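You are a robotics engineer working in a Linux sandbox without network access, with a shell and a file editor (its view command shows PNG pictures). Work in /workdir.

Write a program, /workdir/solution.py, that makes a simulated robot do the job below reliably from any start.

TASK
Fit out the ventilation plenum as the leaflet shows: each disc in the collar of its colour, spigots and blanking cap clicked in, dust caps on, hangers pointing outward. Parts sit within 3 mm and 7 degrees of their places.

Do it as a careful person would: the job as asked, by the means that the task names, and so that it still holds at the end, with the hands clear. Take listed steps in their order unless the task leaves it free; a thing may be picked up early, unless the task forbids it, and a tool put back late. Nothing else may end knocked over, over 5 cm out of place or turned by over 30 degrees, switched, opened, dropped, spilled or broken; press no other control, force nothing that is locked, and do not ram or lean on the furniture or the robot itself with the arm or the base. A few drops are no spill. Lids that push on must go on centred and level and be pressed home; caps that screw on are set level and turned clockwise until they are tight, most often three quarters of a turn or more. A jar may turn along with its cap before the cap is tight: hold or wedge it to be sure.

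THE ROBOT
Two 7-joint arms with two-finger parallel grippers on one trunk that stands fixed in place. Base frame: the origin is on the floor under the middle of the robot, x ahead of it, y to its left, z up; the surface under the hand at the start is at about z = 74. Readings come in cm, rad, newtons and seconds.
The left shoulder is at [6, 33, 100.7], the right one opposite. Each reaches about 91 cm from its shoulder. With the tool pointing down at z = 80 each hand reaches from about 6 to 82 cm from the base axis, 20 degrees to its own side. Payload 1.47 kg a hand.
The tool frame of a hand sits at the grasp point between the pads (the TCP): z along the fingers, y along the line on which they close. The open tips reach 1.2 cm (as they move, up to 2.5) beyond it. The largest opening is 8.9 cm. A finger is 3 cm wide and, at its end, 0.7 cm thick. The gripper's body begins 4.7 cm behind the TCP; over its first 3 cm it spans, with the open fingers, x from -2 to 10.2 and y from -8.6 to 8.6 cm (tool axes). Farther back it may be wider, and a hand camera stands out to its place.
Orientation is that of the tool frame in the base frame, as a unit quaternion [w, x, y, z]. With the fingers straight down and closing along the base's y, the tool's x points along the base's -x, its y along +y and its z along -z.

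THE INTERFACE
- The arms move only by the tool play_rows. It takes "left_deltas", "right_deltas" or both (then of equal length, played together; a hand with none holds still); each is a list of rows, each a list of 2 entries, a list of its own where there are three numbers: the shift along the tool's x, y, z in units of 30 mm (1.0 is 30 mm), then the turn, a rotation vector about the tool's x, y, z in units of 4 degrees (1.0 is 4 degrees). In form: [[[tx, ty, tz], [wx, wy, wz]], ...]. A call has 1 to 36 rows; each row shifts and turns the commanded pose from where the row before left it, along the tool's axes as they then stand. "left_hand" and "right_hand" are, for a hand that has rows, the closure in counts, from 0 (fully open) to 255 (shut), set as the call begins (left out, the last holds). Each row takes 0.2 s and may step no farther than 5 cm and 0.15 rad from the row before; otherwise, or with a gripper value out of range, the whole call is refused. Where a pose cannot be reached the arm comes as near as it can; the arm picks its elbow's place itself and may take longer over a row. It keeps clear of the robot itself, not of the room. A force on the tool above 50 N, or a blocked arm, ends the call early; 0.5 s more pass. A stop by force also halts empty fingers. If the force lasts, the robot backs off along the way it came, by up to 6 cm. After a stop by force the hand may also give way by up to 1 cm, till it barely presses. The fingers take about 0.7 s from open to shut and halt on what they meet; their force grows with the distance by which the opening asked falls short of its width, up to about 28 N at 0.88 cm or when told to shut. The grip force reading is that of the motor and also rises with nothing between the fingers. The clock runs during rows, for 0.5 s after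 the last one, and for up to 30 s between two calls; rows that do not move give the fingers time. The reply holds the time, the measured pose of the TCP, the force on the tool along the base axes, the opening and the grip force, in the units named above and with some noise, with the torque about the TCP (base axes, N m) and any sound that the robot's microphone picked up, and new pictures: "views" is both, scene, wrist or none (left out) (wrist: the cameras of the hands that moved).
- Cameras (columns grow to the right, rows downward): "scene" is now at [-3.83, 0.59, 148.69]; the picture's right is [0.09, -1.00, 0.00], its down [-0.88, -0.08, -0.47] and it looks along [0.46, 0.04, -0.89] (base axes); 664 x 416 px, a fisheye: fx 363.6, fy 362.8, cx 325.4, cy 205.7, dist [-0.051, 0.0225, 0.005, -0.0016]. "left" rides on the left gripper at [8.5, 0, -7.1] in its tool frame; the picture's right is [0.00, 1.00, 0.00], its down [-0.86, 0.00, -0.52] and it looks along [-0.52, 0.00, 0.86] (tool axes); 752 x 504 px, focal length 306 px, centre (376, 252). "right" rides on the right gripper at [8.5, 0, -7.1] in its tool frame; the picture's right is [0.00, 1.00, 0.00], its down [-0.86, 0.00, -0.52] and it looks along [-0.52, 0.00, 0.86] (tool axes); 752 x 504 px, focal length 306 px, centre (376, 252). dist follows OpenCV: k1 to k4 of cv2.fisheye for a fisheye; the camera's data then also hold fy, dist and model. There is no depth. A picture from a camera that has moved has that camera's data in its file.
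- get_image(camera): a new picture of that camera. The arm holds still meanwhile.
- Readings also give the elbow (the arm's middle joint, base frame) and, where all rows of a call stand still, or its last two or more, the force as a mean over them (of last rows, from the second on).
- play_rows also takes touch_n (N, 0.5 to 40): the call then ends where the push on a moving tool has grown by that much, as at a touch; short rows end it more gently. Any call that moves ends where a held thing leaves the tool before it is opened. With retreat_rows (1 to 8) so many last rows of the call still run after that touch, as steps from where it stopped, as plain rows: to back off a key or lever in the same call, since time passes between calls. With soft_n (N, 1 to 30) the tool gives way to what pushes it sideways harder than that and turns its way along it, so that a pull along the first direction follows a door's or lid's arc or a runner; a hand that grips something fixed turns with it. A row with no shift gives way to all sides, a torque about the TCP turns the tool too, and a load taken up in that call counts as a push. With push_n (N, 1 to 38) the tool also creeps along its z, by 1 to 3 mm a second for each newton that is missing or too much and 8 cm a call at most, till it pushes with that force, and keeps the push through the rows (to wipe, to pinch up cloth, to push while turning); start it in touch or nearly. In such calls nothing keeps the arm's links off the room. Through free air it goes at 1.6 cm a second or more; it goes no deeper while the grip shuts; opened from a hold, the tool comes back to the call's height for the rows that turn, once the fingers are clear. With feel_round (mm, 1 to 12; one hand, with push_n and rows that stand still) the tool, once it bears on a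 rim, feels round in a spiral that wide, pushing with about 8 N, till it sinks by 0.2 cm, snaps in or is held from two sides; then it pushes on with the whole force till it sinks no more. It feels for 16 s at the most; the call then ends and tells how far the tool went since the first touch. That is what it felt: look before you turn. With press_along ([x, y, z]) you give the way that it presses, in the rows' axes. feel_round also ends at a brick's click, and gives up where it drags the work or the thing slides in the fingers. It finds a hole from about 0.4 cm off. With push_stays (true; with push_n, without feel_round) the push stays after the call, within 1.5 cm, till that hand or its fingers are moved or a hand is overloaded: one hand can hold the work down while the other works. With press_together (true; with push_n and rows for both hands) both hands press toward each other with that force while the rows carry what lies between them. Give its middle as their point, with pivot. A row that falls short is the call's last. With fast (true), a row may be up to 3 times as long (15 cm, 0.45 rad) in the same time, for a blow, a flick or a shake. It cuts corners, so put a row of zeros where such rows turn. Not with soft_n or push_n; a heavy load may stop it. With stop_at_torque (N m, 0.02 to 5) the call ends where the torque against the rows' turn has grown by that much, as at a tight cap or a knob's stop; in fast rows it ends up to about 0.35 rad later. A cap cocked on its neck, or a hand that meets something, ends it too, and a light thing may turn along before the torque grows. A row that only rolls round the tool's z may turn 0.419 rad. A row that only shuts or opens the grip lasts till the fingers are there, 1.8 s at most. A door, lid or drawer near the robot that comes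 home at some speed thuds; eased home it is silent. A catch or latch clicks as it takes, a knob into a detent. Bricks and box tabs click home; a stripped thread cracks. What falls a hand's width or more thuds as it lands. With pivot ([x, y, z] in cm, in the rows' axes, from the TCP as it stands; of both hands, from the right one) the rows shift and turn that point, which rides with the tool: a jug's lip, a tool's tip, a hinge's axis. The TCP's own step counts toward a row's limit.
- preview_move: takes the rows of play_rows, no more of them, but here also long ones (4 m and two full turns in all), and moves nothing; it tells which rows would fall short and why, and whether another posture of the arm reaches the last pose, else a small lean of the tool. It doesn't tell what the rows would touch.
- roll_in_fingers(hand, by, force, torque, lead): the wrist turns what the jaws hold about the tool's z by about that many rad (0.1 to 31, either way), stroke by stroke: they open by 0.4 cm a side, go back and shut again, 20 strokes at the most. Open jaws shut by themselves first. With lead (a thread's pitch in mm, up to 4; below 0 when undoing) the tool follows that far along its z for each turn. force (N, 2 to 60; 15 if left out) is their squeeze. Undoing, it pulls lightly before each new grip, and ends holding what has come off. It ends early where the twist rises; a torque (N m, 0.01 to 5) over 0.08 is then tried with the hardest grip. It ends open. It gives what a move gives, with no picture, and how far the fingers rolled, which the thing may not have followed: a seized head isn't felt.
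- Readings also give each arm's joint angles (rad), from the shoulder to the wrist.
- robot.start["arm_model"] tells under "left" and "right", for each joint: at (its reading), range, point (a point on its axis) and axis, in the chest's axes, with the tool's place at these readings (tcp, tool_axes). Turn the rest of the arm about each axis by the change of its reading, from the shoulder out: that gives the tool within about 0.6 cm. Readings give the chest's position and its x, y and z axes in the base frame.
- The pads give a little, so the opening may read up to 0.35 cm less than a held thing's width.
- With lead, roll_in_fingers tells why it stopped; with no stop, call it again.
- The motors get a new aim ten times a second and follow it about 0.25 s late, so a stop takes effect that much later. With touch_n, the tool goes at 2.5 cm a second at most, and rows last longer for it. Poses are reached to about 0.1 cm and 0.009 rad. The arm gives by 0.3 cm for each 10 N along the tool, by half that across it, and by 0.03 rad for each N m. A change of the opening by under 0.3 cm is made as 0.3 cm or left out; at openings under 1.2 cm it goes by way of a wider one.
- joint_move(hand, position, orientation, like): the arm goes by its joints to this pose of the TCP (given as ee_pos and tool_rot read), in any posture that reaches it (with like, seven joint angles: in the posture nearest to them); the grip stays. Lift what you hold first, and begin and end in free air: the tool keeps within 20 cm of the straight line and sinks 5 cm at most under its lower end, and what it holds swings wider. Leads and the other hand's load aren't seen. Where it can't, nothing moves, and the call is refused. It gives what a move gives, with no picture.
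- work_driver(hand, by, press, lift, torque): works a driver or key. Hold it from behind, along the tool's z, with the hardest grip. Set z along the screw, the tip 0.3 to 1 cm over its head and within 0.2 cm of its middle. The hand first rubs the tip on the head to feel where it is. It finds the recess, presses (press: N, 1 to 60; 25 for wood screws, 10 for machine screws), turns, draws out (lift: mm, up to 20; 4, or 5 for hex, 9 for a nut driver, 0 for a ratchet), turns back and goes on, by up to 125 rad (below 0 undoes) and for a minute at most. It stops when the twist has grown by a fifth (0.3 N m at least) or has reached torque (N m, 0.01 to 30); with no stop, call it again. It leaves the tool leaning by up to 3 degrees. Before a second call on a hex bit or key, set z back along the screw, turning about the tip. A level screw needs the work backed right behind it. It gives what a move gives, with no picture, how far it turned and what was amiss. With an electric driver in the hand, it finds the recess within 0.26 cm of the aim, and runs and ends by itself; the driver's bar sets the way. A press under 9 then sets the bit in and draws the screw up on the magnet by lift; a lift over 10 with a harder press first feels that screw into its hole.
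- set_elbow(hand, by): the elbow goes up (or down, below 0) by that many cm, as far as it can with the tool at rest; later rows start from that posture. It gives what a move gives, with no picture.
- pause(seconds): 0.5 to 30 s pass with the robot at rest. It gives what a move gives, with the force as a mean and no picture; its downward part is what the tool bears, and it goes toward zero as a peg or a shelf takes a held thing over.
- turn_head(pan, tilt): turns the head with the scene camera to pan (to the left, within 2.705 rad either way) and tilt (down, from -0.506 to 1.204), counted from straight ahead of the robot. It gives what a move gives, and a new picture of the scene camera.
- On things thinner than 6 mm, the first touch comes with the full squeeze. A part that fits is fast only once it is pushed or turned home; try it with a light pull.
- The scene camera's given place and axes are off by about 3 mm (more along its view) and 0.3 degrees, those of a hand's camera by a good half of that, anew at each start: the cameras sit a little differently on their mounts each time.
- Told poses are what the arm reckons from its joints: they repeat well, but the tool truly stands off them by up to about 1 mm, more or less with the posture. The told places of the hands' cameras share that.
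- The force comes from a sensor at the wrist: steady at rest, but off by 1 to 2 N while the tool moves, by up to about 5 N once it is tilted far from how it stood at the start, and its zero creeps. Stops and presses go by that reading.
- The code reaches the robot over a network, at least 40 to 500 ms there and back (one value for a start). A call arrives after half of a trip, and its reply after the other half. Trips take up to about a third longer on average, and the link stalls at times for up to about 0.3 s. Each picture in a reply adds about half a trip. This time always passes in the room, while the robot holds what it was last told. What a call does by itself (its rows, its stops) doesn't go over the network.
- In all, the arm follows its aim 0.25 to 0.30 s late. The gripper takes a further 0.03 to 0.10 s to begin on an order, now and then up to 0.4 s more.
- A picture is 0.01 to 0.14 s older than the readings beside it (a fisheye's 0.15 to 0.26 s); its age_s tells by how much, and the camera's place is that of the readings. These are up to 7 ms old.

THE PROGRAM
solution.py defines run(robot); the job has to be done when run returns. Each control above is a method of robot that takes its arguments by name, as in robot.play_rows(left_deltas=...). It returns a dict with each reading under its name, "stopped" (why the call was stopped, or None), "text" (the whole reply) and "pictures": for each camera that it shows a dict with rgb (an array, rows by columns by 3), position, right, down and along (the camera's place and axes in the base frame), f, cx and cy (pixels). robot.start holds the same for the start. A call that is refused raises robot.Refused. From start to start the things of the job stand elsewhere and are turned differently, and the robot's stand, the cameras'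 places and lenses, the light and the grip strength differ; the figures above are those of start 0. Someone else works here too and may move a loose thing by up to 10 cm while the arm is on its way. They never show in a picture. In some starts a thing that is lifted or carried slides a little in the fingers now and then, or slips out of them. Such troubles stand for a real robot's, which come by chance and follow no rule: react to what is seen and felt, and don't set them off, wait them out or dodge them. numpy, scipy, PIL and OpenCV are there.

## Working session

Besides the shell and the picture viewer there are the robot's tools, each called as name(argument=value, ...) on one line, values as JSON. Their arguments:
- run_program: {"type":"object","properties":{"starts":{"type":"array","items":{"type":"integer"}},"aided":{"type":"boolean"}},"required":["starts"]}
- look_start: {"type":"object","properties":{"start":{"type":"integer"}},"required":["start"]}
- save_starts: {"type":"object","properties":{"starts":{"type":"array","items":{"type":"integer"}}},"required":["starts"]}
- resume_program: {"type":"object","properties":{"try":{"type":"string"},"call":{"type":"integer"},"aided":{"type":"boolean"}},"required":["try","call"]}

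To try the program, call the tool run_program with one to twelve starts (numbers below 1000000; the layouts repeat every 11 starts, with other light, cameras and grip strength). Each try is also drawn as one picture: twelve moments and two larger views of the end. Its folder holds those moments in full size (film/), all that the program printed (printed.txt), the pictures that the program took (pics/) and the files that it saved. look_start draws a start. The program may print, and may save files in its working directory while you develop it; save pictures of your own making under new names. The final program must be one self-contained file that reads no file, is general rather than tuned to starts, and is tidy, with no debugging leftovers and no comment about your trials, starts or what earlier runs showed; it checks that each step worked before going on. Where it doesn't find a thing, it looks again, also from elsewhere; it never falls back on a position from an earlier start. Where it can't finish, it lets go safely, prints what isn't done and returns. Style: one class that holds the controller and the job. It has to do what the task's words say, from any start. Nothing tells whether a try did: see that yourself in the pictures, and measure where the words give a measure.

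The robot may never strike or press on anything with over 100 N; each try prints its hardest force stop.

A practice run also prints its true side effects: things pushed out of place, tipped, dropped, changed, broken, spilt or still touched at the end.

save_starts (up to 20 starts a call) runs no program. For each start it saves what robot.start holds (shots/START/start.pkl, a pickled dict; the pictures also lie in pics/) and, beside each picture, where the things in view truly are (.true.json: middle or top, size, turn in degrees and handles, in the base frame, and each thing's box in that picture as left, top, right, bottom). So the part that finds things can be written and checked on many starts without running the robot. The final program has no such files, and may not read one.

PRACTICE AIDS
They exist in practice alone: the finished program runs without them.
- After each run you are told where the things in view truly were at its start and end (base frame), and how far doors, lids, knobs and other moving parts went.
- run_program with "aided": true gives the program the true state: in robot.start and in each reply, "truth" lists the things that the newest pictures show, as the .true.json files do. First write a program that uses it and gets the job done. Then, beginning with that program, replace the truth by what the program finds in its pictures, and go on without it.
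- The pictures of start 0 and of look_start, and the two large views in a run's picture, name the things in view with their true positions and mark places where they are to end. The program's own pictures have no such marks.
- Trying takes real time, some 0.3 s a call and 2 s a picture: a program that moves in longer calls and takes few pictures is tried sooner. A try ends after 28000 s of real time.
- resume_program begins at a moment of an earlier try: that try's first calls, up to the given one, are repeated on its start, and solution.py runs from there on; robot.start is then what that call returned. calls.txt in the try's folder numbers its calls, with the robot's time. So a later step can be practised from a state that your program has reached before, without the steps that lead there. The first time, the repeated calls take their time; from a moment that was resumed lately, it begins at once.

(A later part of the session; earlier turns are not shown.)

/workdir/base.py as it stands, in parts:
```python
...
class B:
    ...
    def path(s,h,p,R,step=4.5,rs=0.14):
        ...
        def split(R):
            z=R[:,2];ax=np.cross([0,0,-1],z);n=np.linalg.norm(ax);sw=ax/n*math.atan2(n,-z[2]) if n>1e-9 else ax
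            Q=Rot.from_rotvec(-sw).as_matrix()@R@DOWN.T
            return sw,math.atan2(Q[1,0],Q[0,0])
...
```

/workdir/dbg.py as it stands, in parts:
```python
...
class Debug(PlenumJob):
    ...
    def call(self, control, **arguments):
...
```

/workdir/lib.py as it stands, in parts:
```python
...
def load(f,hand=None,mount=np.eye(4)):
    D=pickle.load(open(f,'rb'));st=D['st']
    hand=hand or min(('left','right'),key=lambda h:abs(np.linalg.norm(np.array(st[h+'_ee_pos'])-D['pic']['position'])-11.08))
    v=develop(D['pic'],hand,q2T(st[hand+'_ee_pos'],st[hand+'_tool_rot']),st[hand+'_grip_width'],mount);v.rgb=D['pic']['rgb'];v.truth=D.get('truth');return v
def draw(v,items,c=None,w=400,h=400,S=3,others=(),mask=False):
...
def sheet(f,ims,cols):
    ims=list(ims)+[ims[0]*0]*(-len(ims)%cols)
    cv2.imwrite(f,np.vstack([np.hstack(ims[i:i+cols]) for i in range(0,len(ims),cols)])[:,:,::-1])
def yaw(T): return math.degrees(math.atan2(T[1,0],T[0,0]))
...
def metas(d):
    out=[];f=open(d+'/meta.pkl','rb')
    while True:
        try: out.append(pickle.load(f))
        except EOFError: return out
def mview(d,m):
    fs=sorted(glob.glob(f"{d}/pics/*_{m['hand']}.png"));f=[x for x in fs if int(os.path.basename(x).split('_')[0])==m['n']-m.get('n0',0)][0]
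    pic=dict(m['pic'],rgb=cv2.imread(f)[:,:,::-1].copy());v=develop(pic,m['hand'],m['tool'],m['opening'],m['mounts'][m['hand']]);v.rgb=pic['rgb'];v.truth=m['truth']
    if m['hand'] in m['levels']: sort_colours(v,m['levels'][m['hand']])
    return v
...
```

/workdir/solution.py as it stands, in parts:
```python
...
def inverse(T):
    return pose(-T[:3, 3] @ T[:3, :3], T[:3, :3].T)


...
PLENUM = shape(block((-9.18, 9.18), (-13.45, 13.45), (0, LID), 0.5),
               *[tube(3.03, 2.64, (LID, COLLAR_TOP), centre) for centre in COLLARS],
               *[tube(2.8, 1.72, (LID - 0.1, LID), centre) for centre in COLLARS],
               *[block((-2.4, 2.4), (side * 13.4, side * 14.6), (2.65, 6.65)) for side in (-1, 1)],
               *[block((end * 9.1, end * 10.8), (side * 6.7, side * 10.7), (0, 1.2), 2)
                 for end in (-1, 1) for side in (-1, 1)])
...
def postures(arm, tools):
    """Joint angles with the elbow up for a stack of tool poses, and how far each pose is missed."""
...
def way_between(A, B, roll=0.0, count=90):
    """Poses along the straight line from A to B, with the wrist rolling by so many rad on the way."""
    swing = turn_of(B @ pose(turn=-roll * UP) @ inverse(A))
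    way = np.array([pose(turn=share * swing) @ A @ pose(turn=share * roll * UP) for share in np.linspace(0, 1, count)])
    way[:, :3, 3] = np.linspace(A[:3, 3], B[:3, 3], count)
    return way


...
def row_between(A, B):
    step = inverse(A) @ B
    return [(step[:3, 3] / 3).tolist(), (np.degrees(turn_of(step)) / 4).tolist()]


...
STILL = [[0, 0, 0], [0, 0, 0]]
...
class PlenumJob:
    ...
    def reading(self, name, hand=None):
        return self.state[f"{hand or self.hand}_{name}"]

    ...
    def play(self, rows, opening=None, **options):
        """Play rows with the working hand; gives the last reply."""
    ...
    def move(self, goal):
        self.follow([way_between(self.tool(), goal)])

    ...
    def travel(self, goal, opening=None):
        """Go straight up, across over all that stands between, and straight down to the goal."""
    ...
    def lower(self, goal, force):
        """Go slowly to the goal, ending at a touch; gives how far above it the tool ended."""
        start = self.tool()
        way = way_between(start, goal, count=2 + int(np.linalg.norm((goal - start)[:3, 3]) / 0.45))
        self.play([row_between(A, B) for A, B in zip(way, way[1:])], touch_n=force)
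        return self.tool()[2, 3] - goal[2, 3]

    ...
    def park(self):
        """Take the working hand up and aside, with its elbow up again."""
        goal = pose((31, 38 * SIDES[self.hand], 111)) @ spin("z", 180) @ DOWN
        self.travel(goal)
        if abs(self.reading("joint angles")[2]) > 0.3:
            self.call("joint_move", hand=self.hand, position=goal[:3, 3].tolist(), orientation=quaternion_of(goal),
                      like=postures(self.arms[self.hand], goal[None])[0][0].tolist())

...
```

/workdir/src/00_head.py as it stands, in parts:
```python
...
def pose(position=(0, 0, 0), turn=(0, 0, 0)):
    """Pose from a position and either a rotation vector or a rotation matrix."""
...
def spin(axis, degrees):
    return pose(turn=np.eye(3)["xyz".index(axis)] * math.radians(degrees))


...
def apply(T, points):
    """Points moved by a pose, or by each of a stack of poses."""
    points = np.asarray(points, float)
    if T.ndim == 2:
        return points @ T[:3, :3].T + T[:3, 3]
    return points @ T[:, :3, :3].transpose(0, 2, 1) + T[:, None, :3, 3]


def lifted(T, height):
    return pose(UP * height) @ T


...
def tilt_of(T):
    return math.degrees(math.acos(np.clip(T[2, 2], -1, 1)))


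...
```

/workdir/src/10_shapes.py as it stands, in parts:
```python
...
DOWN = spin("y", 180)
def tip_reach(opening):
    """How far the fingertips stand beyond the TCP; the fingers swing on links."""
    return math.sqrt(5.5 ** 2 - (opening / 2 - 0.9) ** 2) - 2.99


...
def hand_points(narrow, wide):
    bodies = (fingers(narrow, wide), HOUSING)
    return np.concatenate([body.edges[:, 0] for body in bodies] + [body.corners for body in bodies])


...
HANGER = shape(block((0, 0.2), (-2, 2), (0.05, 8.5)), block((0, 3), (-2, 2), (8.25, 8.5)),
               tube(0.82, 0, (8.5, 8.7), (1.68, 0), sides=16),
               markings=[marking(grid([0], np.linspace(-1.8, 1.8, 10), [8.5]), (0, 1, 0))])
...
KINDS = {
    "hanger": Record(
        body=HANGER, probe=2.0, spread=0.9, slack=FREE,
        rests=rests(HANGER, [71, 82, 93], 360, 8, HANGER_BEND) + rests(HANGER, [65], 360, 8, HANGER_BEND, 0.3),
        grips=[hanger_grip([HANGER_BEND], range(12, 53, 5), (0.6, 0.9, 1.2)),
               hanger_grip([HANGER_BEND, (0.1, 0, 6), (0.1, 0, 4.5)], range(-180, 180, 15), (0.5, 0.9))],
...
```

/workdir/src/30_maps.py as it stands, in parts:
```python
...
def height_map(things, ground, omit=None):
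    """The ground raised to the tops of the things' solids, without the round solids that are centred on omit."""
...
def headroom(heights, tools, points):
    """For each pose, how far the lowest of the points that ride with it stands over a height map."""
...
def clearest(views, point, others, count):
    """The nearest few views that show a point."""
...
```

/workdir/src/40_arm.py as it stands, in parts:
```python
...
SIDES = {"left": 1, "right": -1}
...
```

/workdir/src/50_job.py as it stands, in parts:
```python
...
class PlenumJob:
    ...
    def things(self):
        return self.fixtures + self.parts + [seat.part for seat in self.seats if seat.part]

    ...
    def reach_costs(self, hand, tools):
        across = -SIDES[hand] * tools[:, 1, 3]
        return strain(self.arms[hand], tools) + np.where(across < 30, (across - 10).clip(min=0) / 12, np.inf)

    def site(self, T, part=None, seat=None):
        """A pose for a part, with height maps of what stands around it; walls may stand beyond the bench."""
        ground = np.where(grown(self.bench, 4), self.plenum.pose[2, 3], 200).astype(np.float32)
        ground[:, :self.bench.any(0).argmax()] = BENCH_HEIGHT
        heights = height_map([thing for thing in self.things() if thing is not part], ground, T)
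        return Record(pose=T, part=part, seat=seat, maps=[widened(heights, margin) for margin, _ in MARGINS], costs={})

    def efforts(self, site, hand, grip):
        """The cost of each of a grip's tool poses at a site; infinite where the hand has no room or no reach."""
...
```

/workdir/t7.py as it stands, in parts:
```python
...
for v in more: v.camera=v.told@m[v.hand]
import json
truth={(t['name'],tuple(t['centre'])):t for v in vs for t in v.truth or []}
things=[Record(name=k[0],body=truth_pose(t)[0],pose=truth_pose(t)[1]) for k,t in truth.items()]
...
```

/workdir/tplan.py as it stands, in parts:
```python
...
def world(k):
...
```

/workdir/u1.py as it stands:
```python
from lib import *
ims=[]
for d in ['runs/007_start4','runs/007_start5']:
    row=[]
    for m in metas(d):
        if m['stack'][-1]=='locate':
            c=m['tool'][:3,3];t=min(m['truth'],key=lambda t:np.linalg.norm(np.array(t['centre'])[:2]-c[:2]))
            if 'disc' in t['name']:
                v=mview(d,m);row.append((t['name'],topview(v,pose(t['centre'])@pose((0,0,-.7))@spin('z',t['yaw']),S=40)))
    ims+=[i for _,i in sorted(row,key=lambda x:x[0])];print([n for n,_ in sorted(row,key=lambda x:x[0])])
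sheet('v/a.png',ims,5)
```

View /workdir/v/a.png

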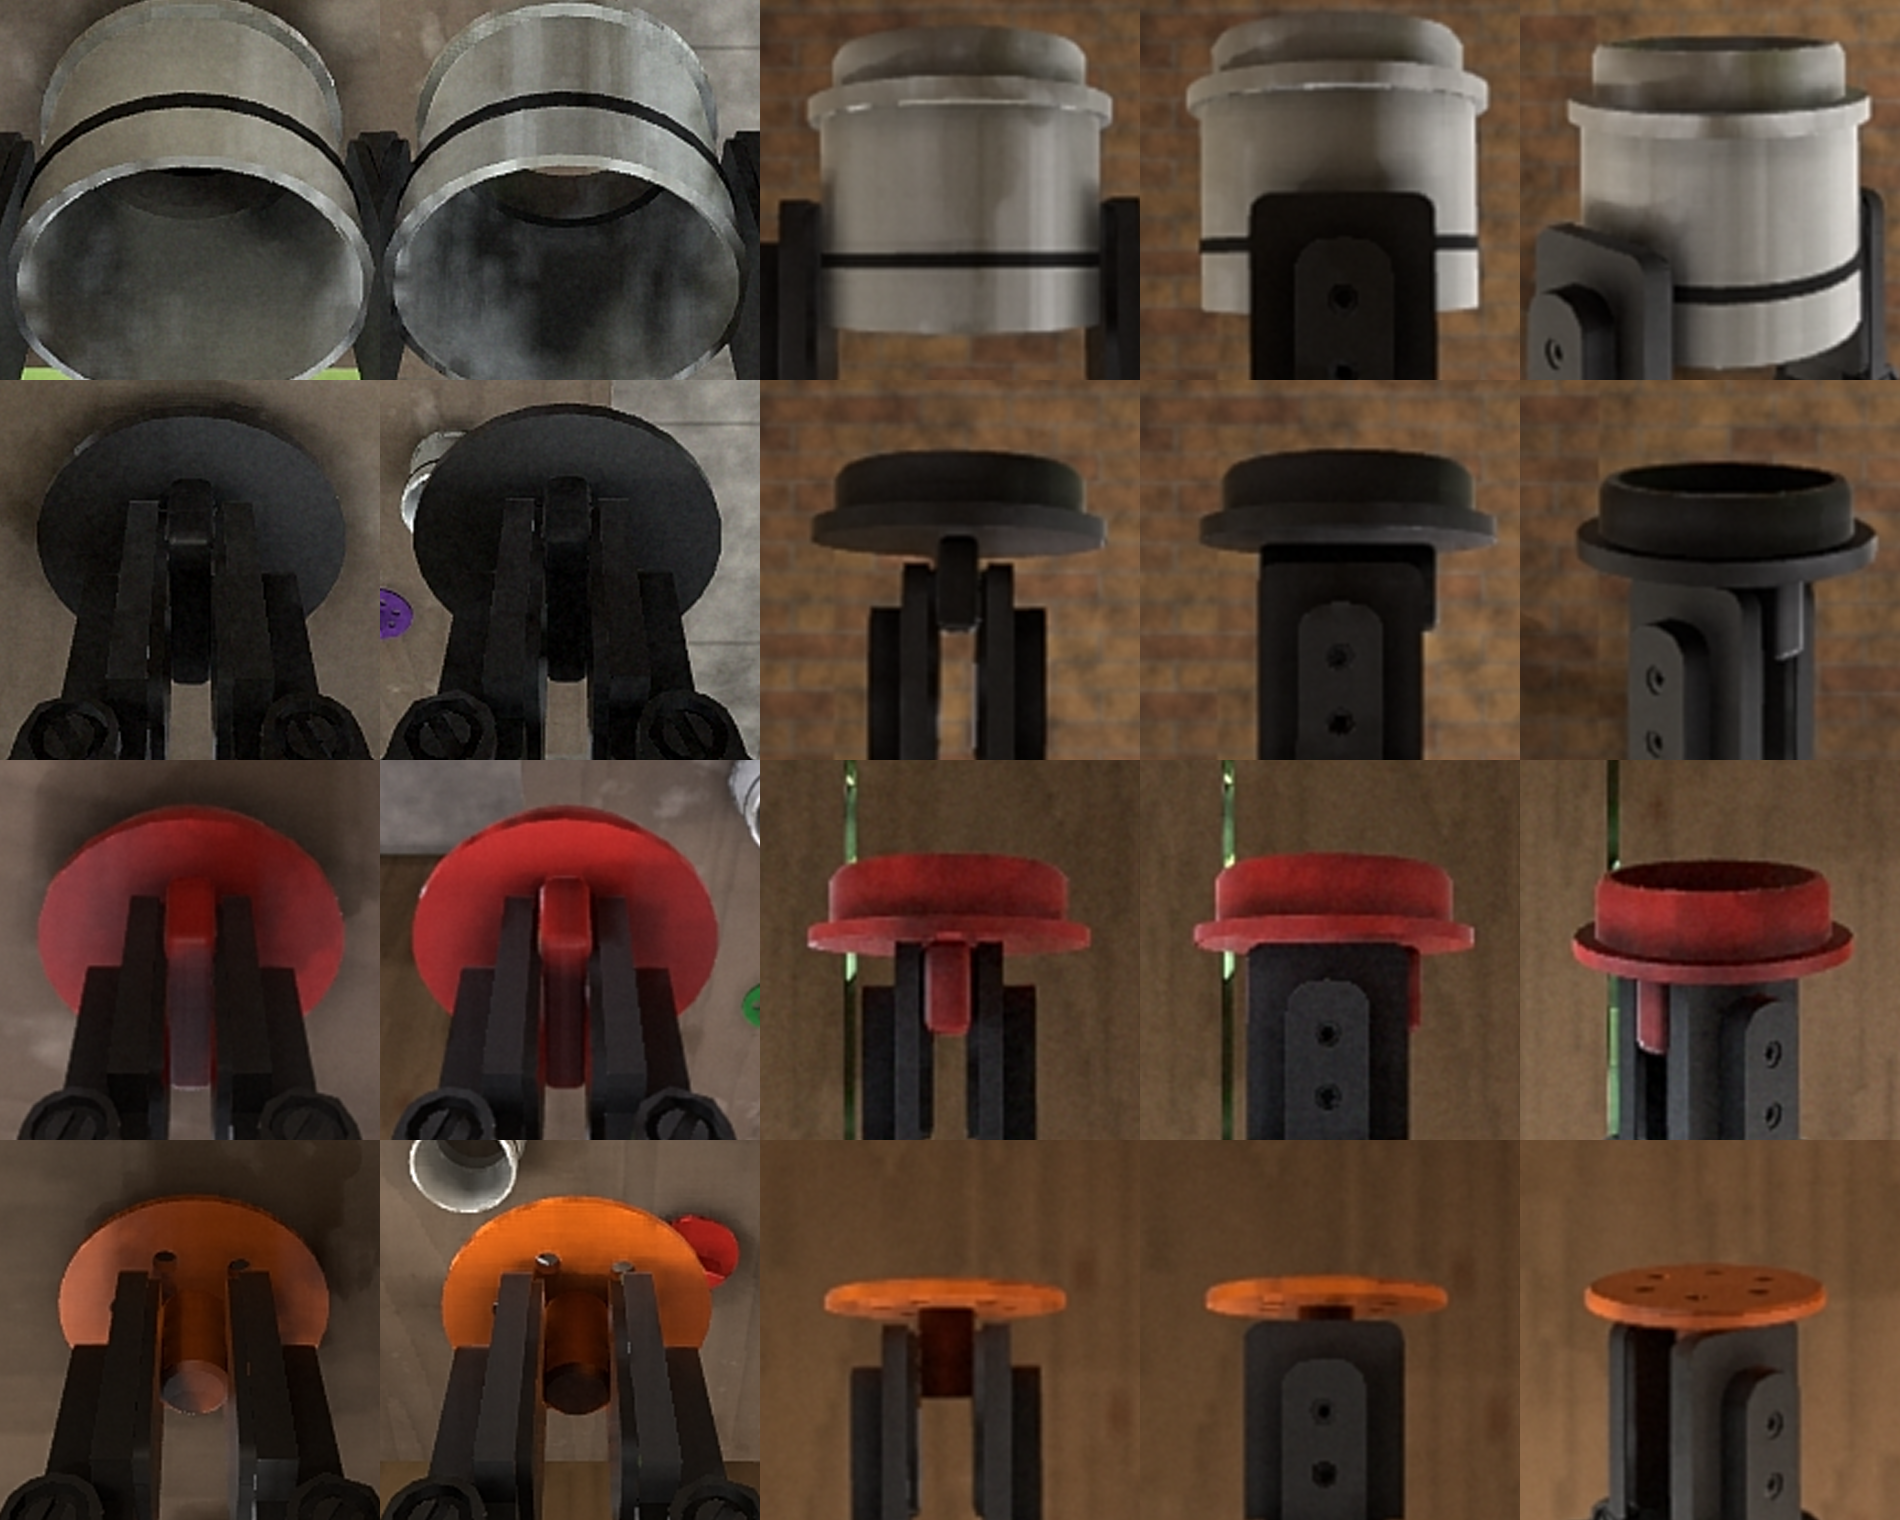

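```bash
cd /workdir && export OMP_NUM_THREADS=1 OPENBLAS_NUM_THREADS=1 && python3 - <<'E'
s=open('lib.py').read()
s=s.replace("""        try: out.append(pickle.load(f))
        except EOFError: return out""","""        try: out.append(dict(pickle.load(f),i=len(out)))
        except EOFError: return out""")
s=s.replace("""    fs=sorted(glob.glob(f"{d}/pics/*_{m['hand']}.png"));f=[x for x in fs if int(os.path.basename(x).split('_')[0])==m['n']-m.get('n0',0)][0]""",
"""    import json
    f=min(glob.glob(f"{d}/pics/*_{m['hand']}.json"),key=lambda f:np.abs(np.array(json.load(open(f))['position'])-m['pic']['position']).sum()*100+abs(int(os.path.basename(f).split('_')[0])-m['n'])*.01)[:-4]+'png'""")
open('lib.py','w').write(s)
E
python3 u1.py
```

```text
['blue restrictor disc', 'blue restrictor disc', 'green restrictor disc', 'orange restrictor disc', 'purple restrictor disc', 'yellow restrictor disc']
['blue restrictor disc', 'green restrictor disc', 'orange restrictor disc', 'purple restrictor disc', 'yellow restrictor disc']
```

View /workdir/v/a.png

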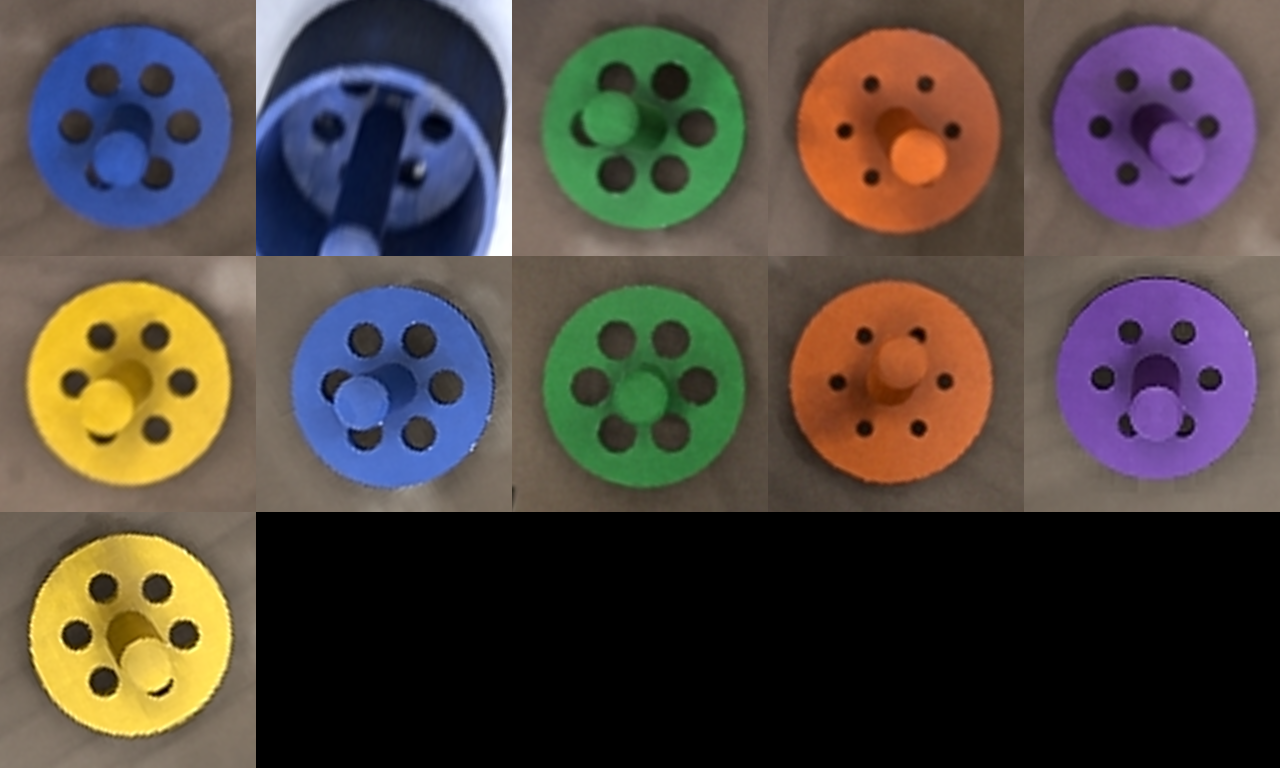

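```bash
cd /workdir && export OMP_NUM_THREADS=1 OPENBLAS_NUM_THREADS=1 && cat > u2.py <<'E'
from tplan import *
ims=[]
for k in map(int,sys.argv[1:]):
    J=world(k)
    for part in [p for p in J.parts if p.name=='hanger' or (k==10 and p.colour=='blue')]:
        S=J.site(part.pose,part);s=f"{k} {part.name} {part.pose[:3,3]} y{yaw(part.pose):.0f} t{tilt_of(part.pose):.0f} low {apply(part.pose,part.body.corners)[:,2].min():.2f}:"
        for g in part.kind.grips:
            tools=(part.pose@g.tools).reshape(-1,4,4);dn=tools[:,2,2]<-.2;room=dn&(headroom(S.maps[0],tools,hand_points(g.width,g.opening))>=.12)
            s+=f" | n{dn.sum()} room {room.sum()}"
            for h in SIDES:
                r0=np.isfinite(J.reach_costs(h,tools));r1=np.isfinite(J.reach_costs(h,lifted(tools,11)));s+=f" {h[0]} reach {(dn&r0).sum()}/{(dn&r0&r1).sum()} both {(room&r0).sum()}/{(room&r0&r1).sum()}"
        print(s)
    for seat in J.seats[:2]:
        T=J.site(seat.pose,seat=seat);print('   seat',seat.pose[:3,3],[(h[0],int(np.isfinite(J.efforts(T,h,KINDS['hanger'].grips[0])).sum())) for h in SIDES])
    H=height_map(J.things(),np.where(J.bench,74,70).astype(np.float32));im=cv2.applyColorMap(np.clip((H-70)*14,0,255).astype(np.uint8),cv2.COLORMAP_TURBO)
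    im=cv2.resize(im[120:440,50:330].transpose(1,0,2)[::-1,::-1,::-1].copy(),None,fx=1.5,fy=1.5,interpolation=0);cv2.putText(im,str(k),(5,25),0,1,(255,255,255),2);ims.append(im)
sheet('v/a.png',ims,3)
E
python3 u2.py 0 1 2 3 6 7 8 9 10
```

```text
0 hanger [58.46 -0.14 73.77] y86 t70 low 73.59: | n54 room 0 l reach 54/54 both 0/0 r reach 6/0 both 0/0 | n120 room 0 l reach 92/92 both 0/0 r reach 52/48 both 0/0
0 hanger [ 64.72 -17.75  74.29] y-71 t71 low 74.06: | n54 room 43 l reach 0/0 both 0/0 r reach 42/42 both 37/37 | n120 room 68 l reach 20/20 both 4/4 r reach 102/102 both 65/65
   seat [42.58 28.   76.95] [('l', 45), ('r', 39)]
   seat [42.62  0.3  76.95] [('l', 39), ('r', 45)]
1 hanger [ 71.83 -16.19  74.42] y105 t74 low 73.89: | n54 room 0 l reach 36/36 both 0/0 r reach 26/24 both 0/0 | n132 room 0 l reach 28/24 both 0/0 r reach 92/90 both 0/0
1 hanger [ 60.59 -29.48  74.17] y168 t71 low 73.94: | n54 room 36 l reach 42/42 both 32/32 r reach 0/0 both 0/0 | n120 room 67 l reach 24/24 both 18/18 r reach 29/28 both 18/18
   seat [57.62  7.84 76.95] [('l', 45), ('r', 42)]
   seat [ 57.61 -19.86  76.95] [('l', 39), ('r', 45)]
2 hanger [ 58.43 -22.47  74.23] y45 t72 low 73.93: | n54 room 0 l reach 0/0 both 0/0 r reach 12/12 both 0/0 | n132 room 0 l reach 0/0 both 0/0 r reach 48/44 both 0/0
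2 hanger [ 68.96 -15.7   75.84] y104 t82 low 73.83: | n54 room 0 l reach 0/0 both 0/0 r reach 0/0 both 0/0 | n120 room 0 l reach 0/0 both 0/0 r reach 50/46 both 0/0
   seat [57.44 12.77 76.95] [('l', 45), ('r', 42)]
   seat [ 57.51 -14.93  76.95] [('l', 42), ('r', 45)]
3 hanger [ 80.92 -31.93  74.19] y-157 t68 low 74.01: | n54 room 0 l reach 0/0 both 0/0 r reach 24/24 both 0/0 | n120 room 0 l reach 0/0 both 0/0 r reach 28/24 both 0/0
3 hanger [ 76.41 -16.38  74.2 ] y-175 t71 low 74.01: | n54 room 0 l reach 30/30 both 0/0 r reach 3/3 both 0/0 | n120 room 0 l reach 16/16 both 0/0 r reach 12/12 both 0/0
   seat [62.63 12.9  76.95] [('l', 45), ('r', 39)]
   seat [ 62.64 -14.8   76.95] [('l', 33), ('r', 45)]
6 hanger [ 51.04 -16.58  74.6 ] y0 t72 low 74.01: | n54 room 0 l reach 8/6 both 0/0 r reach 12/9 both 0/0 | n132 room 0 l reach 68/64 both 0/0 r reach 20/18 both 0/0
6 hanger [ 43.57 -23.08  75.76] y99 t81 low 74.03: | n54 room 0 l reach 12/12 both 0/0 r reach 54/54 both 0/0 | n120 room 48 l reach 42/38 both 32/28 r reach 120/120 both 48/48
   seat [52.58 17.93 76.95] [('l', 45), ('r', 42)]
   seat [52.54 -9.77 76.95] [('l', 42), ('r', 45)]
7 hanger [ 34.95 -21.14  74.15] y68 t72 low 73.84: | n54 room 0 l reach 36/36 both 0/0 r reach 39/39 both 0/0 | n132 room 45 l reach 78/76 both 40/39 r reach 54/54 both 17/17
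7 hanger [62.69 -0.37 74.13] y166 t71 low 73.95: | n54 room 0 l reach 0/0 both 0/0 r reach 30/30 both 0/0 | n120 room 24 l reach 24/24 both 12/12 r reach 64/60 both 24/24
   seat [42.6  17.9  76.95] [('l', 45), ('r', 39)]
   seat [42.64 -9.8  76.95] [('l', 36), ('r', 45)]
8 hanger [76.85  4.83 74.07] y-137 t70 low 73.90: | n54 room 0 l reach 54/54 both 0/0 r reach 18/18 both 0/0 | n120 room 31 l reach 44/36 both 0/0 r reach 24/20 both 2/0
8 hanger [ 46.26 -31.55  74.22] y61 t71 low 73.99: | n54 room 0 l reach 54/54 both 0/0 r reach 54/54 both 0/0 | n120 room 51 l reach 44/36 both 7/3 r reach 84/84 both 33/33
   seat [57.47  8.02 76.95] [('l', 45), ('r', 42)]
   seat [ 57.52 -19.68  76.95] [('l', 39), ('r', 45)]
9 hanger [73.94  3.32 74.28] y102 t71 low 74.08: | n54 room 0 l reach 42/42 both 0/0 r reach 0/0 both 0/0 | n120 room 0 l reach 44/40 both 0/0 r reach 0/0 both 0/0
9 hanger [ 39.76 -16.64  74.23] y54 t71 low 74.04: | n54 room 3 l reach 54/54 both 3/3 r reach 27/27 both 0/0 | n120 room 51 l reach 120/120 both 51/51 r reach 46/46 both 18/18
   seat [57.62 22.93 76.95] [('l', 45), ('r', 33)]
   seat [57.63 -4.77 76.95] [('l', 44), ('r', 39)]
10 disc [77.93 -0.61 73.93] y33 t0 low 73.93: | n168 room 74 l reach 22/17 both 0/0 r reach 23/18 both 0/0
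10 hanger [ 71.67 -29.5   77.63] y161 t95 low 73.83: | n48 room 0 l reach 0/0 both 0/0 r reach 0/0 both 0/0 | n120 room 38 l reach 0/0 both 0/0 r reach 18/12 both 12/8
10 hanger [ 70.76 -21.53  77.59] y-5 t95 low 73.85: | n48 room 6 l reach 8/8 both 0/0 r reach 0/0 both 0/0 | n120 room 49 l reach 4/4 both 1/1 r reach 16/14 both 11/9
   seat [62.48 12.97 76.95] [('l', 45), ('r', 39)]
   seat [ 62.53 -14.73  76.95] [('l', 33), ('r', 45)]
```

View /workdir/v/a.png

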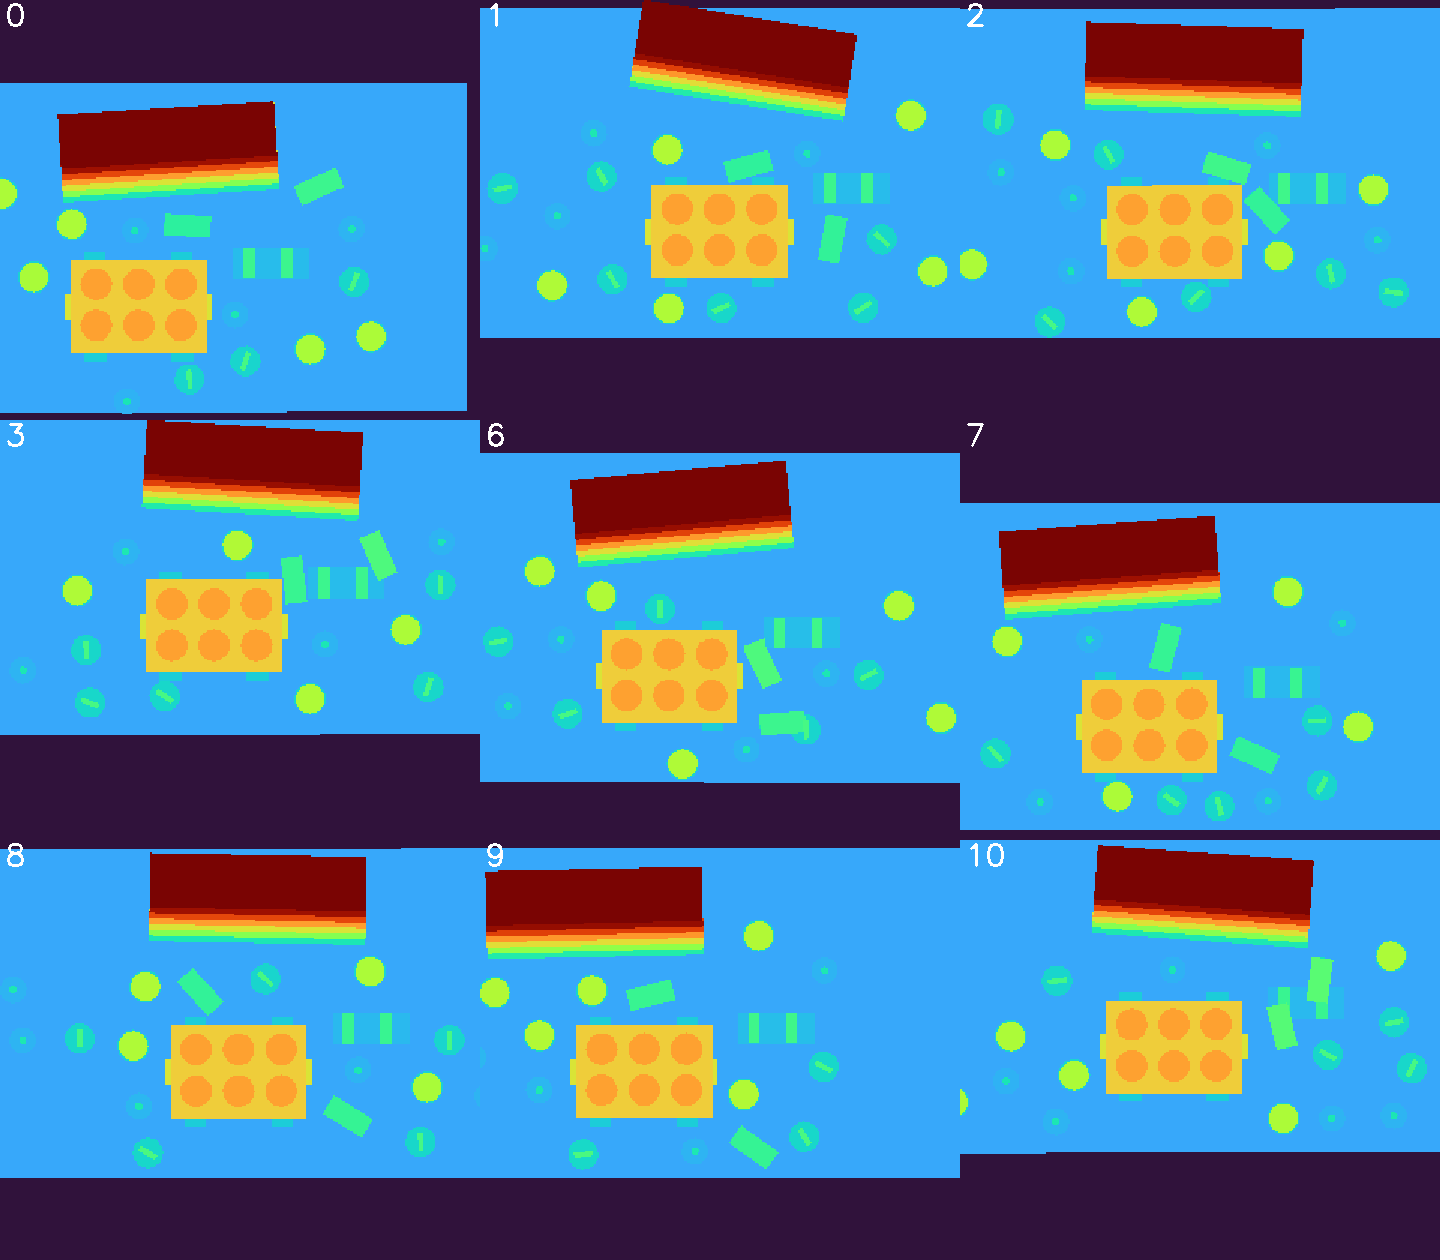

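```bash
cd /workdir && export OMP_NUM_THREADS=1 OPENBLAS_NUM_THREADS=1 && cat > u3.py <<'E'
from tplan import *
def hg(point,lean,bite,side,flip):
    return pose(point)@spin('y',-lean)@DOWN@pose((0,0,bite))@spin('x',side)@pose((0,0,-tip_reach(4.0)))@spin('z',flip)
C=[(pt,lean,b+2*abs(math.tan(math.radians(side))),side,flip) for pt in [(0.1,0,7.6),(0.1,0,8.6),(0.1,0,6.5),(0.1,0,5)] for lean in range(20,150,10) for b in (0.5,0.9) for side in (-25,-20,-15,-10,0,10,15,20,25) for flip in (0,180)]
G=np.array([hg(*c) for c in C]);print(len(G),len(hand_points(4.0,5.4)))
for k in map(int,sys.argv[1:]):
    J=world(k)
    for part in [p for p in J.parts if p.name=='hanger']:
        S=J.site(part.pose,part);tools=part.pose@G;print(f"{k} {part.pose[:3,3]} y{yaw(part.pose):.0f} t{tilt_of(part.pose):.0f} low {apply(part.pose,part.body.corners)[:,2].min():.2f}:")
        for op in (5.4,4.9):
          room=[headroom(m,tools,hand_points(4.0,op))>=.12 for m in S.maps];s=f'   op {op} room {[int(r.sum()) for r in room]}'
          for h in SIDES:
            ok=np.flatnonzero(room[0]);c0=J.reach_costs(h,tools[ok]);c1=J.reach_costs(h,lifted(tools[ok],8));ok=ok[np.isfinite(c0+c1)]
            s+=f" {h[0]} {[int(r[ok].sum()) for r in room]} sides {sorted(set(C[i][3] for i in ok))} z {sorted(set(C[i][0][2] for i in ok))} leans {min([C[i][1] for i in ok],default=0)}-{max([C[i][1] for i in ok],default=0)}" if len(ok) else ''
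          print(s)
E
python3 u3.py 0 1 2 3 6 8 9 10
```

```text
1872 988
0 [58.46 -0.14 73.77] y86 t70 low 73.59:
   op 5.4 room [28, 22, 0] l [26, 22, 0] sides [-10, 0] z [7.6, 8.6] leans 20-100 r [24, 20, 0] sides [-10, 0] z [7.6, 8.6] leans 60-110
   op 4.9 room [109, 26, 0] l [106, 26, 0] sides [-10, 0] z [6.5, 7.6, 8.6] leans 20-110 r [67, 24, 0] sides [-10, 0] z [6.5, 7.6, 8.6] leans 60-120
0 [ 64.72 -17.75  74.29] y-71 t71 low 74.06:
   op 5.4 room [494, 472, 444] l [27, 15, 13] sides [-15, -10, 0] z [5, 6.5, 7.6, 8.6] leans 100-120 r [413, 395, 376] sides [-20, -15, -10, 0, 10, 15] z [5, 6.5, 7.6, 8.6] leans 20-120
   op 4.9 room [518, 496, 464] l [27, 15, 13] sides [-15, -10, 0] z [5, 6.5, 7.6, 8.6] leans 100-120 r [420, 402, 383] sides [-20, -15, -10, 0, 10, 15] z [5, 6.5, 7.6, 8.6] leans 20-120
1 [ 71.83 -16.19  74.42] y105 t74 low 73.89:
   op 5.4 room [0, 0, 0]
   op 4.9 room [0, 0, 0]
1 [ 60.59 -29.48  74.17] y168 t71 low 73.94:
   op 5.4 room [286, 277, 222] l [60, 60, 30] sides [0, 10, 15] z [5, 6.5, 7.6, 8.6] leans 20-50 r [77, 73, 68] sides [-10, 0, 10, 15, 20] z [5, 6.5, 7.6, 8.6] leans 60-110
   op 4.9 room [311, 298, 257] l [71, 65, 45] sides [-10, 0, 10, 15] z [5, 6.5, 7.6, 8.6] leans 20-60 r [86, 75, 71] sides [-10, 0, 10, 15, 20] z [5, 6.5, 7.6, 8.6] leans 50-110
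2 [ 58.43 -22.47  74.23] y45 t72 low 73.93:
   op 5.4 room [0, 0, 0]
   op 4.9 room [0, 0, 0]
2 [ 68.96 -15.7   75.84] y104 t82 low 73.83:
   op 5.4 room [52, 18, 0]
   op 4.9 room [76, 46, 0]
3 [ 80.92 -31.93  74.19] y-157 t68 low 74.01:
   op 5.4 room [36, 19, 0] r [26, 19, 0] sides [10, 15, 20, 25] z [8.6] leans 20-60
   op 4.9 room [52, 24, 0] r [36, 21, 0] sides [0, 10, 15, 20, 25] z [8.6] leans 20-60
3 [ 76.41 -16.38  74.2 ] y-175 t71 low 74.01:
   op 5.4 room [0, 0, 0]
   op 4.9 room [0, 0, 0]
6 [ 51.04 -16.58  74.6 ] y0 t72 low 74.01:
   op 5.4 room [0, 0, 0]
   op 4.9 room [0, 0, 0]
6 [ 43.57 -23.08  75.76] y99 t81 low 74.03:
   op 5.4 room [540, 488, 372] l [277, 252, 204] sides [-20, -15, -10, 0, 10, 15, 20] z [5, 6.5, 7.6, 8.6] leans 50-120 r [378, 348, 269] sides [-20, -15, -10, 0, 10, 15, 20] z [5, 6.5, 7.6, 8.6] leans 50-140
   op 4.9 room [575, 523, 420] l [287, 262, 228] sides [-20, -15, -10, 0, 10, 15, 20] z [5, 6.5, 7.6, 8.6] leans 50-120 r [399, 367, 296] sides [-20, -15, -10, 0, 10, 15, 20] z [5, 6.5, 7.6, 8.6] leans 50-140
8 [76.85  4.83 74.07] y-137 t70 low 73.90:
   op 5.4 room [108, 71, 31] r [1, 0, 0] sides [10] z [6.5] leans 60-60
   op 4.9 room [145, 89, 44] l [1, 0, 0] sides [-10] z [5] leans 70-70 r [3, 0, 0] sides [0, 10] z [5, 6.5] leans 60-60
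8 [ 46.26 -31.55  74.22] y61 t71 low 73.99:
   op 5.4 room [355, 339, 310] l [63, 58, 51] sides [0, 10, 15, 20] z [5, 6.5, 7.6, 8.6] leans 50-90 r [195, 188, 173] sides [-20, -15, -10, 0, 10, 15] z [5, 6.5, 7.6, 8.6] leans 50-130
   op 4.9 room [388, 373, 350] l [73, 68, 61] sides [0, 10, 15, 20] z [5, 6.5, 7.6, 8.6] leans 50-110 r [214, 207, 192] sides [-20, -15, -10, 0, 10, 15] z [5, 6.5, 7.6, 8.6] leans 50-130
9 [73.94  3.32 74.28] y102 t71 low 74.08:
   op 5.4 room [108, 65, 16]
   op 4.9 room [133, 105, 36] l [2, 0, 0] sides [-10] z [8.6] leans 60-60
9 [ 39.76 -16.64  74.23] y54 t71 low 74.04:
   op 5.4 room [394, 374, 322] l [374, 355, 310] sides [-20, -15, -10, 0, 10, 15, 20, 25] z [5, 6.5, 7.6, 8.6] leans 40-140 r [124, 110, 82] sides [-20, -15, -10, 0, 10, 15, 20] z [5, 6.5, 7.6, 8.6] leans 50-100
   op 4.9 room [414, 394, 350] l [390, 372, 333] sides [-20, -15, -10, 0, 10, 15, 20, 25] z [5, 6.5, 7.6, 8.6] leans 40-140 r [132, 119, 93] sides [-20, -15, -10, 0, 10, 15, 20] z [5, 6.5, 7.6, 8.6] leans 50-100
10 [ 71.67 -29.5   77.63] y161 t95 low 73.83:
   op 5.4 room [426, 310, 210] r [147, 99, 70] sides [-20, -15, -10, 0, 10, 15, 20, 25] z [5, 6.5, 7.6, 8.6] leans 100-130
   op 4.9 room [456, 326, 226] r [154, 103, 74] sides [-20, -15, -10, 0, 10, 15, 20, 25] z [5, 6.5, 7.6, 8.6] leans 100-130
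10 [ 70.76 -21.53  77.59] y-5 t95 low 73.85:
   op 5.4 room [453, 373, 242] l [12, 5, 2] sides [-15, -10, 0] z [7.6, 8.6] leans 50-70 r [174, 151, 112] sides [0, 10, 15, 20] z [5, 6.5, 7.6, 8.6] leans 70-120
   op 4.9 room [488, 398, 282] l [15, 9, 2] sides [-15, -10, 0] z [7.6, 8.6] leans 50-70 r [189, 161, 135] sides [-10, 0, 10, 15, 20, 25] z [5, 6.5, 7.6, 8.6] leans 70-120
```

```bash
cd /workdir && cat > e2.py <<'E'

class Exp(Debug):
    def tr(self, c):
        self.call('get_image', camera='scene') if 0 else None
        r = self.robot.get_image(camera=self.hand)
        return min([t for t in r['truth'] if 'hanger' in t['name']], key=lambda t: np.linalg.norm(np.array(t['centre'])[:2] - c[:2]))
    def run(self):
        self.fixtures = [Record(body=PLENUM, pose=pose((47.5, 8.9, 74)))]
        self.park(); self.hand = 'right'
        c = np.array([36.1, -22.7, 74.2]); t = dict(centre=c, yaw=80.0)
        tests = [(90, 0, 1.5, 4, (0, -4, 0)), (90, 0, 1.5, 4, (-4, 0, 0)), (90, 0, 1.5, 4, (4, 0, 0)), (90, 0, 1.5, 4, (0, 4, 0)), (90, 0, 1.5, 4, (0, 0, -35)),
                 (0, 0, 0, 4, (0, -4, 0)), (0, 0, 0, 4, (-3, 0, 0)), (0, 0, 0, 4, (3, 3, 30)), (0, 15, 0, 8, (0, -3, 0)), (45, 0, 0, 8, (-3, 3, 0)), (90, 0, 0, 2, (3, -3, 0))]
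        for head, lean, op, f, (dx, dy, dyaw) in tests:
            H = pose((*t['centre'][:2], 74)) @ spin('z', t['yaw'])       # x: foot -> bend
            tip = H @ pose((0.0, 0, 1.75 + (0.5 if head else 0.25)))
            tool = tip @ spin('z', head + 90) @ spin('y', lean) @ DOWN @ pose((0, 0, -tip_reach(op)))
            if abs(postures(self.arms['right'], tool[None])[0][0, 6]) > 1.7: tool = tool @ spin('z', 180)
            self.travel(lifted(tool, 4), op + 0.001)
            self.lower(lifted(tool, -1.2), 2)
            A = self.tool(); G = H @ pose((dx, dy, 0)) @ spin('z', dyaw) @ inverse(H)
            way = way_between(A, G @ A, count=9)
            r = self.play([STILL] + [row_between(a, b) for a, b in zip(way, way[1:])], push_n=f, press_along=(-A[2, :3]).tolist())
            B = self.tool(); F = self.reading('contact_force')
            self.move(lifted(B, 8))
            u = self.tr(apply(G, t['centre'])); d = (np.array(u['centre']) - t['centre']) @ H[:3, :3]
            print(head, lean, op, f, (dx, dy, dyaw), 'touch z', round(A[2, 3] - tool[2, 3], 2), 'tool', (B - A)[:3, 3] @ H[:3, :3], 'F', np.array(F) @ H[:3, :3], 'hanger', d, round(u['yaw'] - t['yaw']), u['tilt'], r['stopped'])
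            t = u
def run(robot):
    global JOB, META
    META = open('meta.pkl', 'wb'); JOB = Exp(robot); JOB.run()
E
cat src/*.py dbg.py e2.py > solution.py
```

```text
(no output)
```

run_program(starts=[4], aided=true)

```text
start 4: the program ran to its end; ended at 119 s after 56 calls; force stops 0; side effects: none; picture: runs/008_start4/film.png
truly, at the start (base frame, cm): green restrictor disc middle [32.7, -8.5, 75.1], turned -67.0 degrees; red dust cap middle [29.8, 6.6, 75.6], turned -136.0 degrees; blue restrictor disc middle [63.8, 20.3, 75.1], turned -116.0 degrees; red dust cap middle [44.4, -16.5, 75.6], turned 161.0 degrees; yellow restrictor disc middle [55.9, 29.4, 75.1], turned -88.0 degrees; red dust cap middle [41.3, 29.3, 75.6], turned -105.0 degrees; purple restrictor disc middle [71.1, 39.8, 75.1], turned -153.0 degrees; red dust cap middle [49.3, 48.9, 75.6], turned -20.0 degrees; orange restrictor disc middle [64.6, 11.3, 75.1], turned -164.0 degrees; red dust cap middle [35.3, -33.1, 75.6], turned -5.0 degrees; hanger bracket middle [67.1, -27.6, 74.2], turned 127.0 degrees; hanger bracket middle [36.1, -22.7, 74.2], turned 80.0 degrees; duct spigot middle [44.9, 39.2, 76.7], turned 47.0 degrees; black blanking cap middle [35.5, 57.3, 75.6], turned -95.0 degrees; duct spigot middle [34.5, 44.0, 76.7], turned 179.0 degrees; duct spigot middle [31.5, 17.8, 76.7], turned 50.0 degrees
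truly, at the end (base frame, cm): green restrictor disc middle [32.7, -8.5, 75.1], turned -67.0 degrees; red dust cap middle [29.8, 6.6, 75.6], turned -136.0 degrees; blue restrictor disc middle [63.8, 20.3, 75.1], turned -116.0 degrees; red dust cap middle [41.9, -15.0, 75.6], turned 168.0 degrees; yellow restrictor disc middle [55.9, 29.4, 75.1], turned -88.0 degrees; red dust cap middle [41.3, 29.3, 75.6], turned -105.0 degrees; purple restrictor disc middle [71.1, 39.8, 75.1], turned -153.0 degrees; red dust cap middle [49.3, 48.9, 75.6], turned -20.0 degrees; orange restrictor disc middle [64.6, 11.3, 75.1], turned -164.0 degrees; red dust cap middle [35.3, -33.1, 75.6], turned -5.0 degrees; hanger bracket middle [67.1, -27.6, 74.2], turned 127.0 degrees; hanger bracket middle [51.2, -16.6, 74.2], turned 90.0 degrees; duct spigot middle [44.9, 39.2, 76.7], turned 47.0 degrees; black blanking cap middle [35.5, 57.3, 75.6], turned -95.0 degrees; duct spigot middle [34.5, 44.0, 76.7], turned 179.0 degrees; duct spigot middle [31.5, 17.8, 76.7], turned 50.0 degrees
90 0 1.5 4 (0, -4, 0) touch z -1.17 tool [ 0.02 -3.96 -1.06] F [0.28 1.88 3.9 ] hanger [-1.09 -8.21  0.  ] -25 71 None
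90 0 1.5 4 (-4, 0, 0) touch z 0.02 tool [-3.99 -0.04 -1.17] F [-0.2   0.11  0.  ] hanger [ 0.06 -0.08  0.  ] 0 71 None
90 0 1.5 4 (4, 0, 0) touch z 0.02 tool [ 4.03 -0.07  0.  ] F [-1.25 -0.14  5.2 ] hanger [4.02 0.01 0.  ] 0 71 None
90 0 1.5 4 (0, 4, 0) touch z 0.03 tool [ 0.08  3.94 -0.16] F [-1.16 -1.3   3.4 ] hanger [0.61 2.62 0.  ] 6 71 None
90 0 1.5 4 (0, 0, -35) touch z 0.0 tool [ 0.11 -0.01 -0.06] F [-1.03  1.03  3.8 ] hanger [ 0.52 -0.74  0.  ] -5 71 None
0 0 0 4 (0, -4, 0) touch z -0.12 tool [ 0.13 -4.04 -0.07] F [0.02 1.58 4.1 ] hanger [ 0.22 -4.08  0.  ] -1 71 None
0 0 0 4 (-3, 0, 0) touch z -0.11 tool [-3.03  0.02 -0.98] F [-0.23  0.33 -0.1 ] hanger [ 0.06 -0.08  0.  ] 0 71 None
0 0 0 4 (3, 3, 30) touch z -0.12 tool [ 3.01  2.92 -0.03] F [-1.13 -0.3   3.2 ] hanger [3.1 2.9 0. ] 29 71 None
0 15 0 8 (0, -3, 0) touch z 0.25 tool [-0.1  -2.86 -0.14] F [-2.33  4.98  8.  ] hanger [ 0.13 -2.2   0.  ] -1 71 None
45 0 0 8 (-3, 3, 0) touch z -0.01 tool [-3.01  3.05 -1.1 ] F [-0.07 -0.21  0.4 ] hanger [0. 0. 0.] 0 71 None
90 0 0 2 (3, -3, 0) touch z 0.05 tool [ 2.62 -2.86  0.12] F [-6.5   2.02  1.8 ] hanger [ 1.25 -0.35  0.  ] 7 71 None
```

```bash
cd /workdir && export OMP_NUM_THREADS=1 OPENBLAS_NUM_THREADS=1 && cat > u4.py <<'E'
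from tplan import *
ims=[]
for k,c in [(1,(71,-12)),(2,(61,-20)),(2,(69,-12)),(3,(72,-17)),(3,(77,-33)),(6,(55,-16))]:
    J=world(k);vs=[load(f) for f in sorted(glob.glob(f'runs/005_start{k}/s_*.pkl'))]
    part=min([p for p in J.parts if p.name=='hanger'],key=lambda p:np.linalg.norm(apply(p.pose,p.body.middle)[:2]-c))
    tt=min([t for v in vs for t in v.truth or [] if 'hanger' in t['name']],key=lambda t:np.linalg.norm(np.array(t['centre'][:2])-c));print(k,tt,apply(part.pose,(1.5,0,4.25)),part.pose[:3,1])
    for v in clearest(vs,apply(part.pose,part.body.middle),[J.plenum],2):
        ims.append(draw(v,[(HANGER,part.pose)],w=420,h=330,S=2.6,others=[J.plenum]))
sheet('v/a.png',ims,4)
E
python3 u4.py
```

```text
1 {'name': 'hanger bracket', 'centre': [70.5, -11.6, 74.2], 'size': [3.0, 4.0, 8.5], 'yaw': 106.0, 'tilt': 71, 'foot_top_z': [71.4, 77.0]} [ 70.65 -11.85  74.19] [-0.96 -0.26 -0.  ]
2 {'name': 'hanger bracket', 'centre': [62.0, -19.2, 74.2], 'size': [3.0, 4.0, 8.5], 'yaw': 42.0, 'tilt': 71, 'foot_top_z': [71.4, 77.0]} [ 61.75 -19.43  74.13] [-0.67  0.74  0.01]
2 {'name': 'hanger bracket', 'centre': [70.4, -10.8, 74.4], 'size': [3.0, 4.0, 8.5], 'yaw': 91.0, 'tilt': 71, 'foot_top_z': [71.4, 77.4]} [ 70.14 -11.45  74.93] [-0.96  0.28  0.08]
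3 {'name': 'hanger bracket', 'centre': [71.6, -17.0, 74.2], 'size': [3.0, 4.0, 8.5], 'yaw': -174.0, 'tilt': 71, 'foot_top_z': [71.4, 77.0]} [ 71.93 -16.88  74.18] [ 0.11 -0.99 -0.01]
3 {'name': 'hanger bracket', 'centre': [76.5, -33.9, 74.5], 'size': [3.0, 4.0, 8.5], 'yaw': -156.0, 'tilt': 67, 'foot_top_z': [71.5, 77.5]} [ 76.82 -33.77  74.43] [ 0.41 -0.91 -0.01]
6 {'name': 'hanger bracket', 'centre': [55.5, -14.7, 74.5], 'size': [3.0, 4.0, 8.5], 'yaw': -1.0, 'tilt': 71, 'foot_top_z': [71.4, 77.6]} [ 55.19 -14.82  74.48] [-0.39  0.91 -0.14]
```

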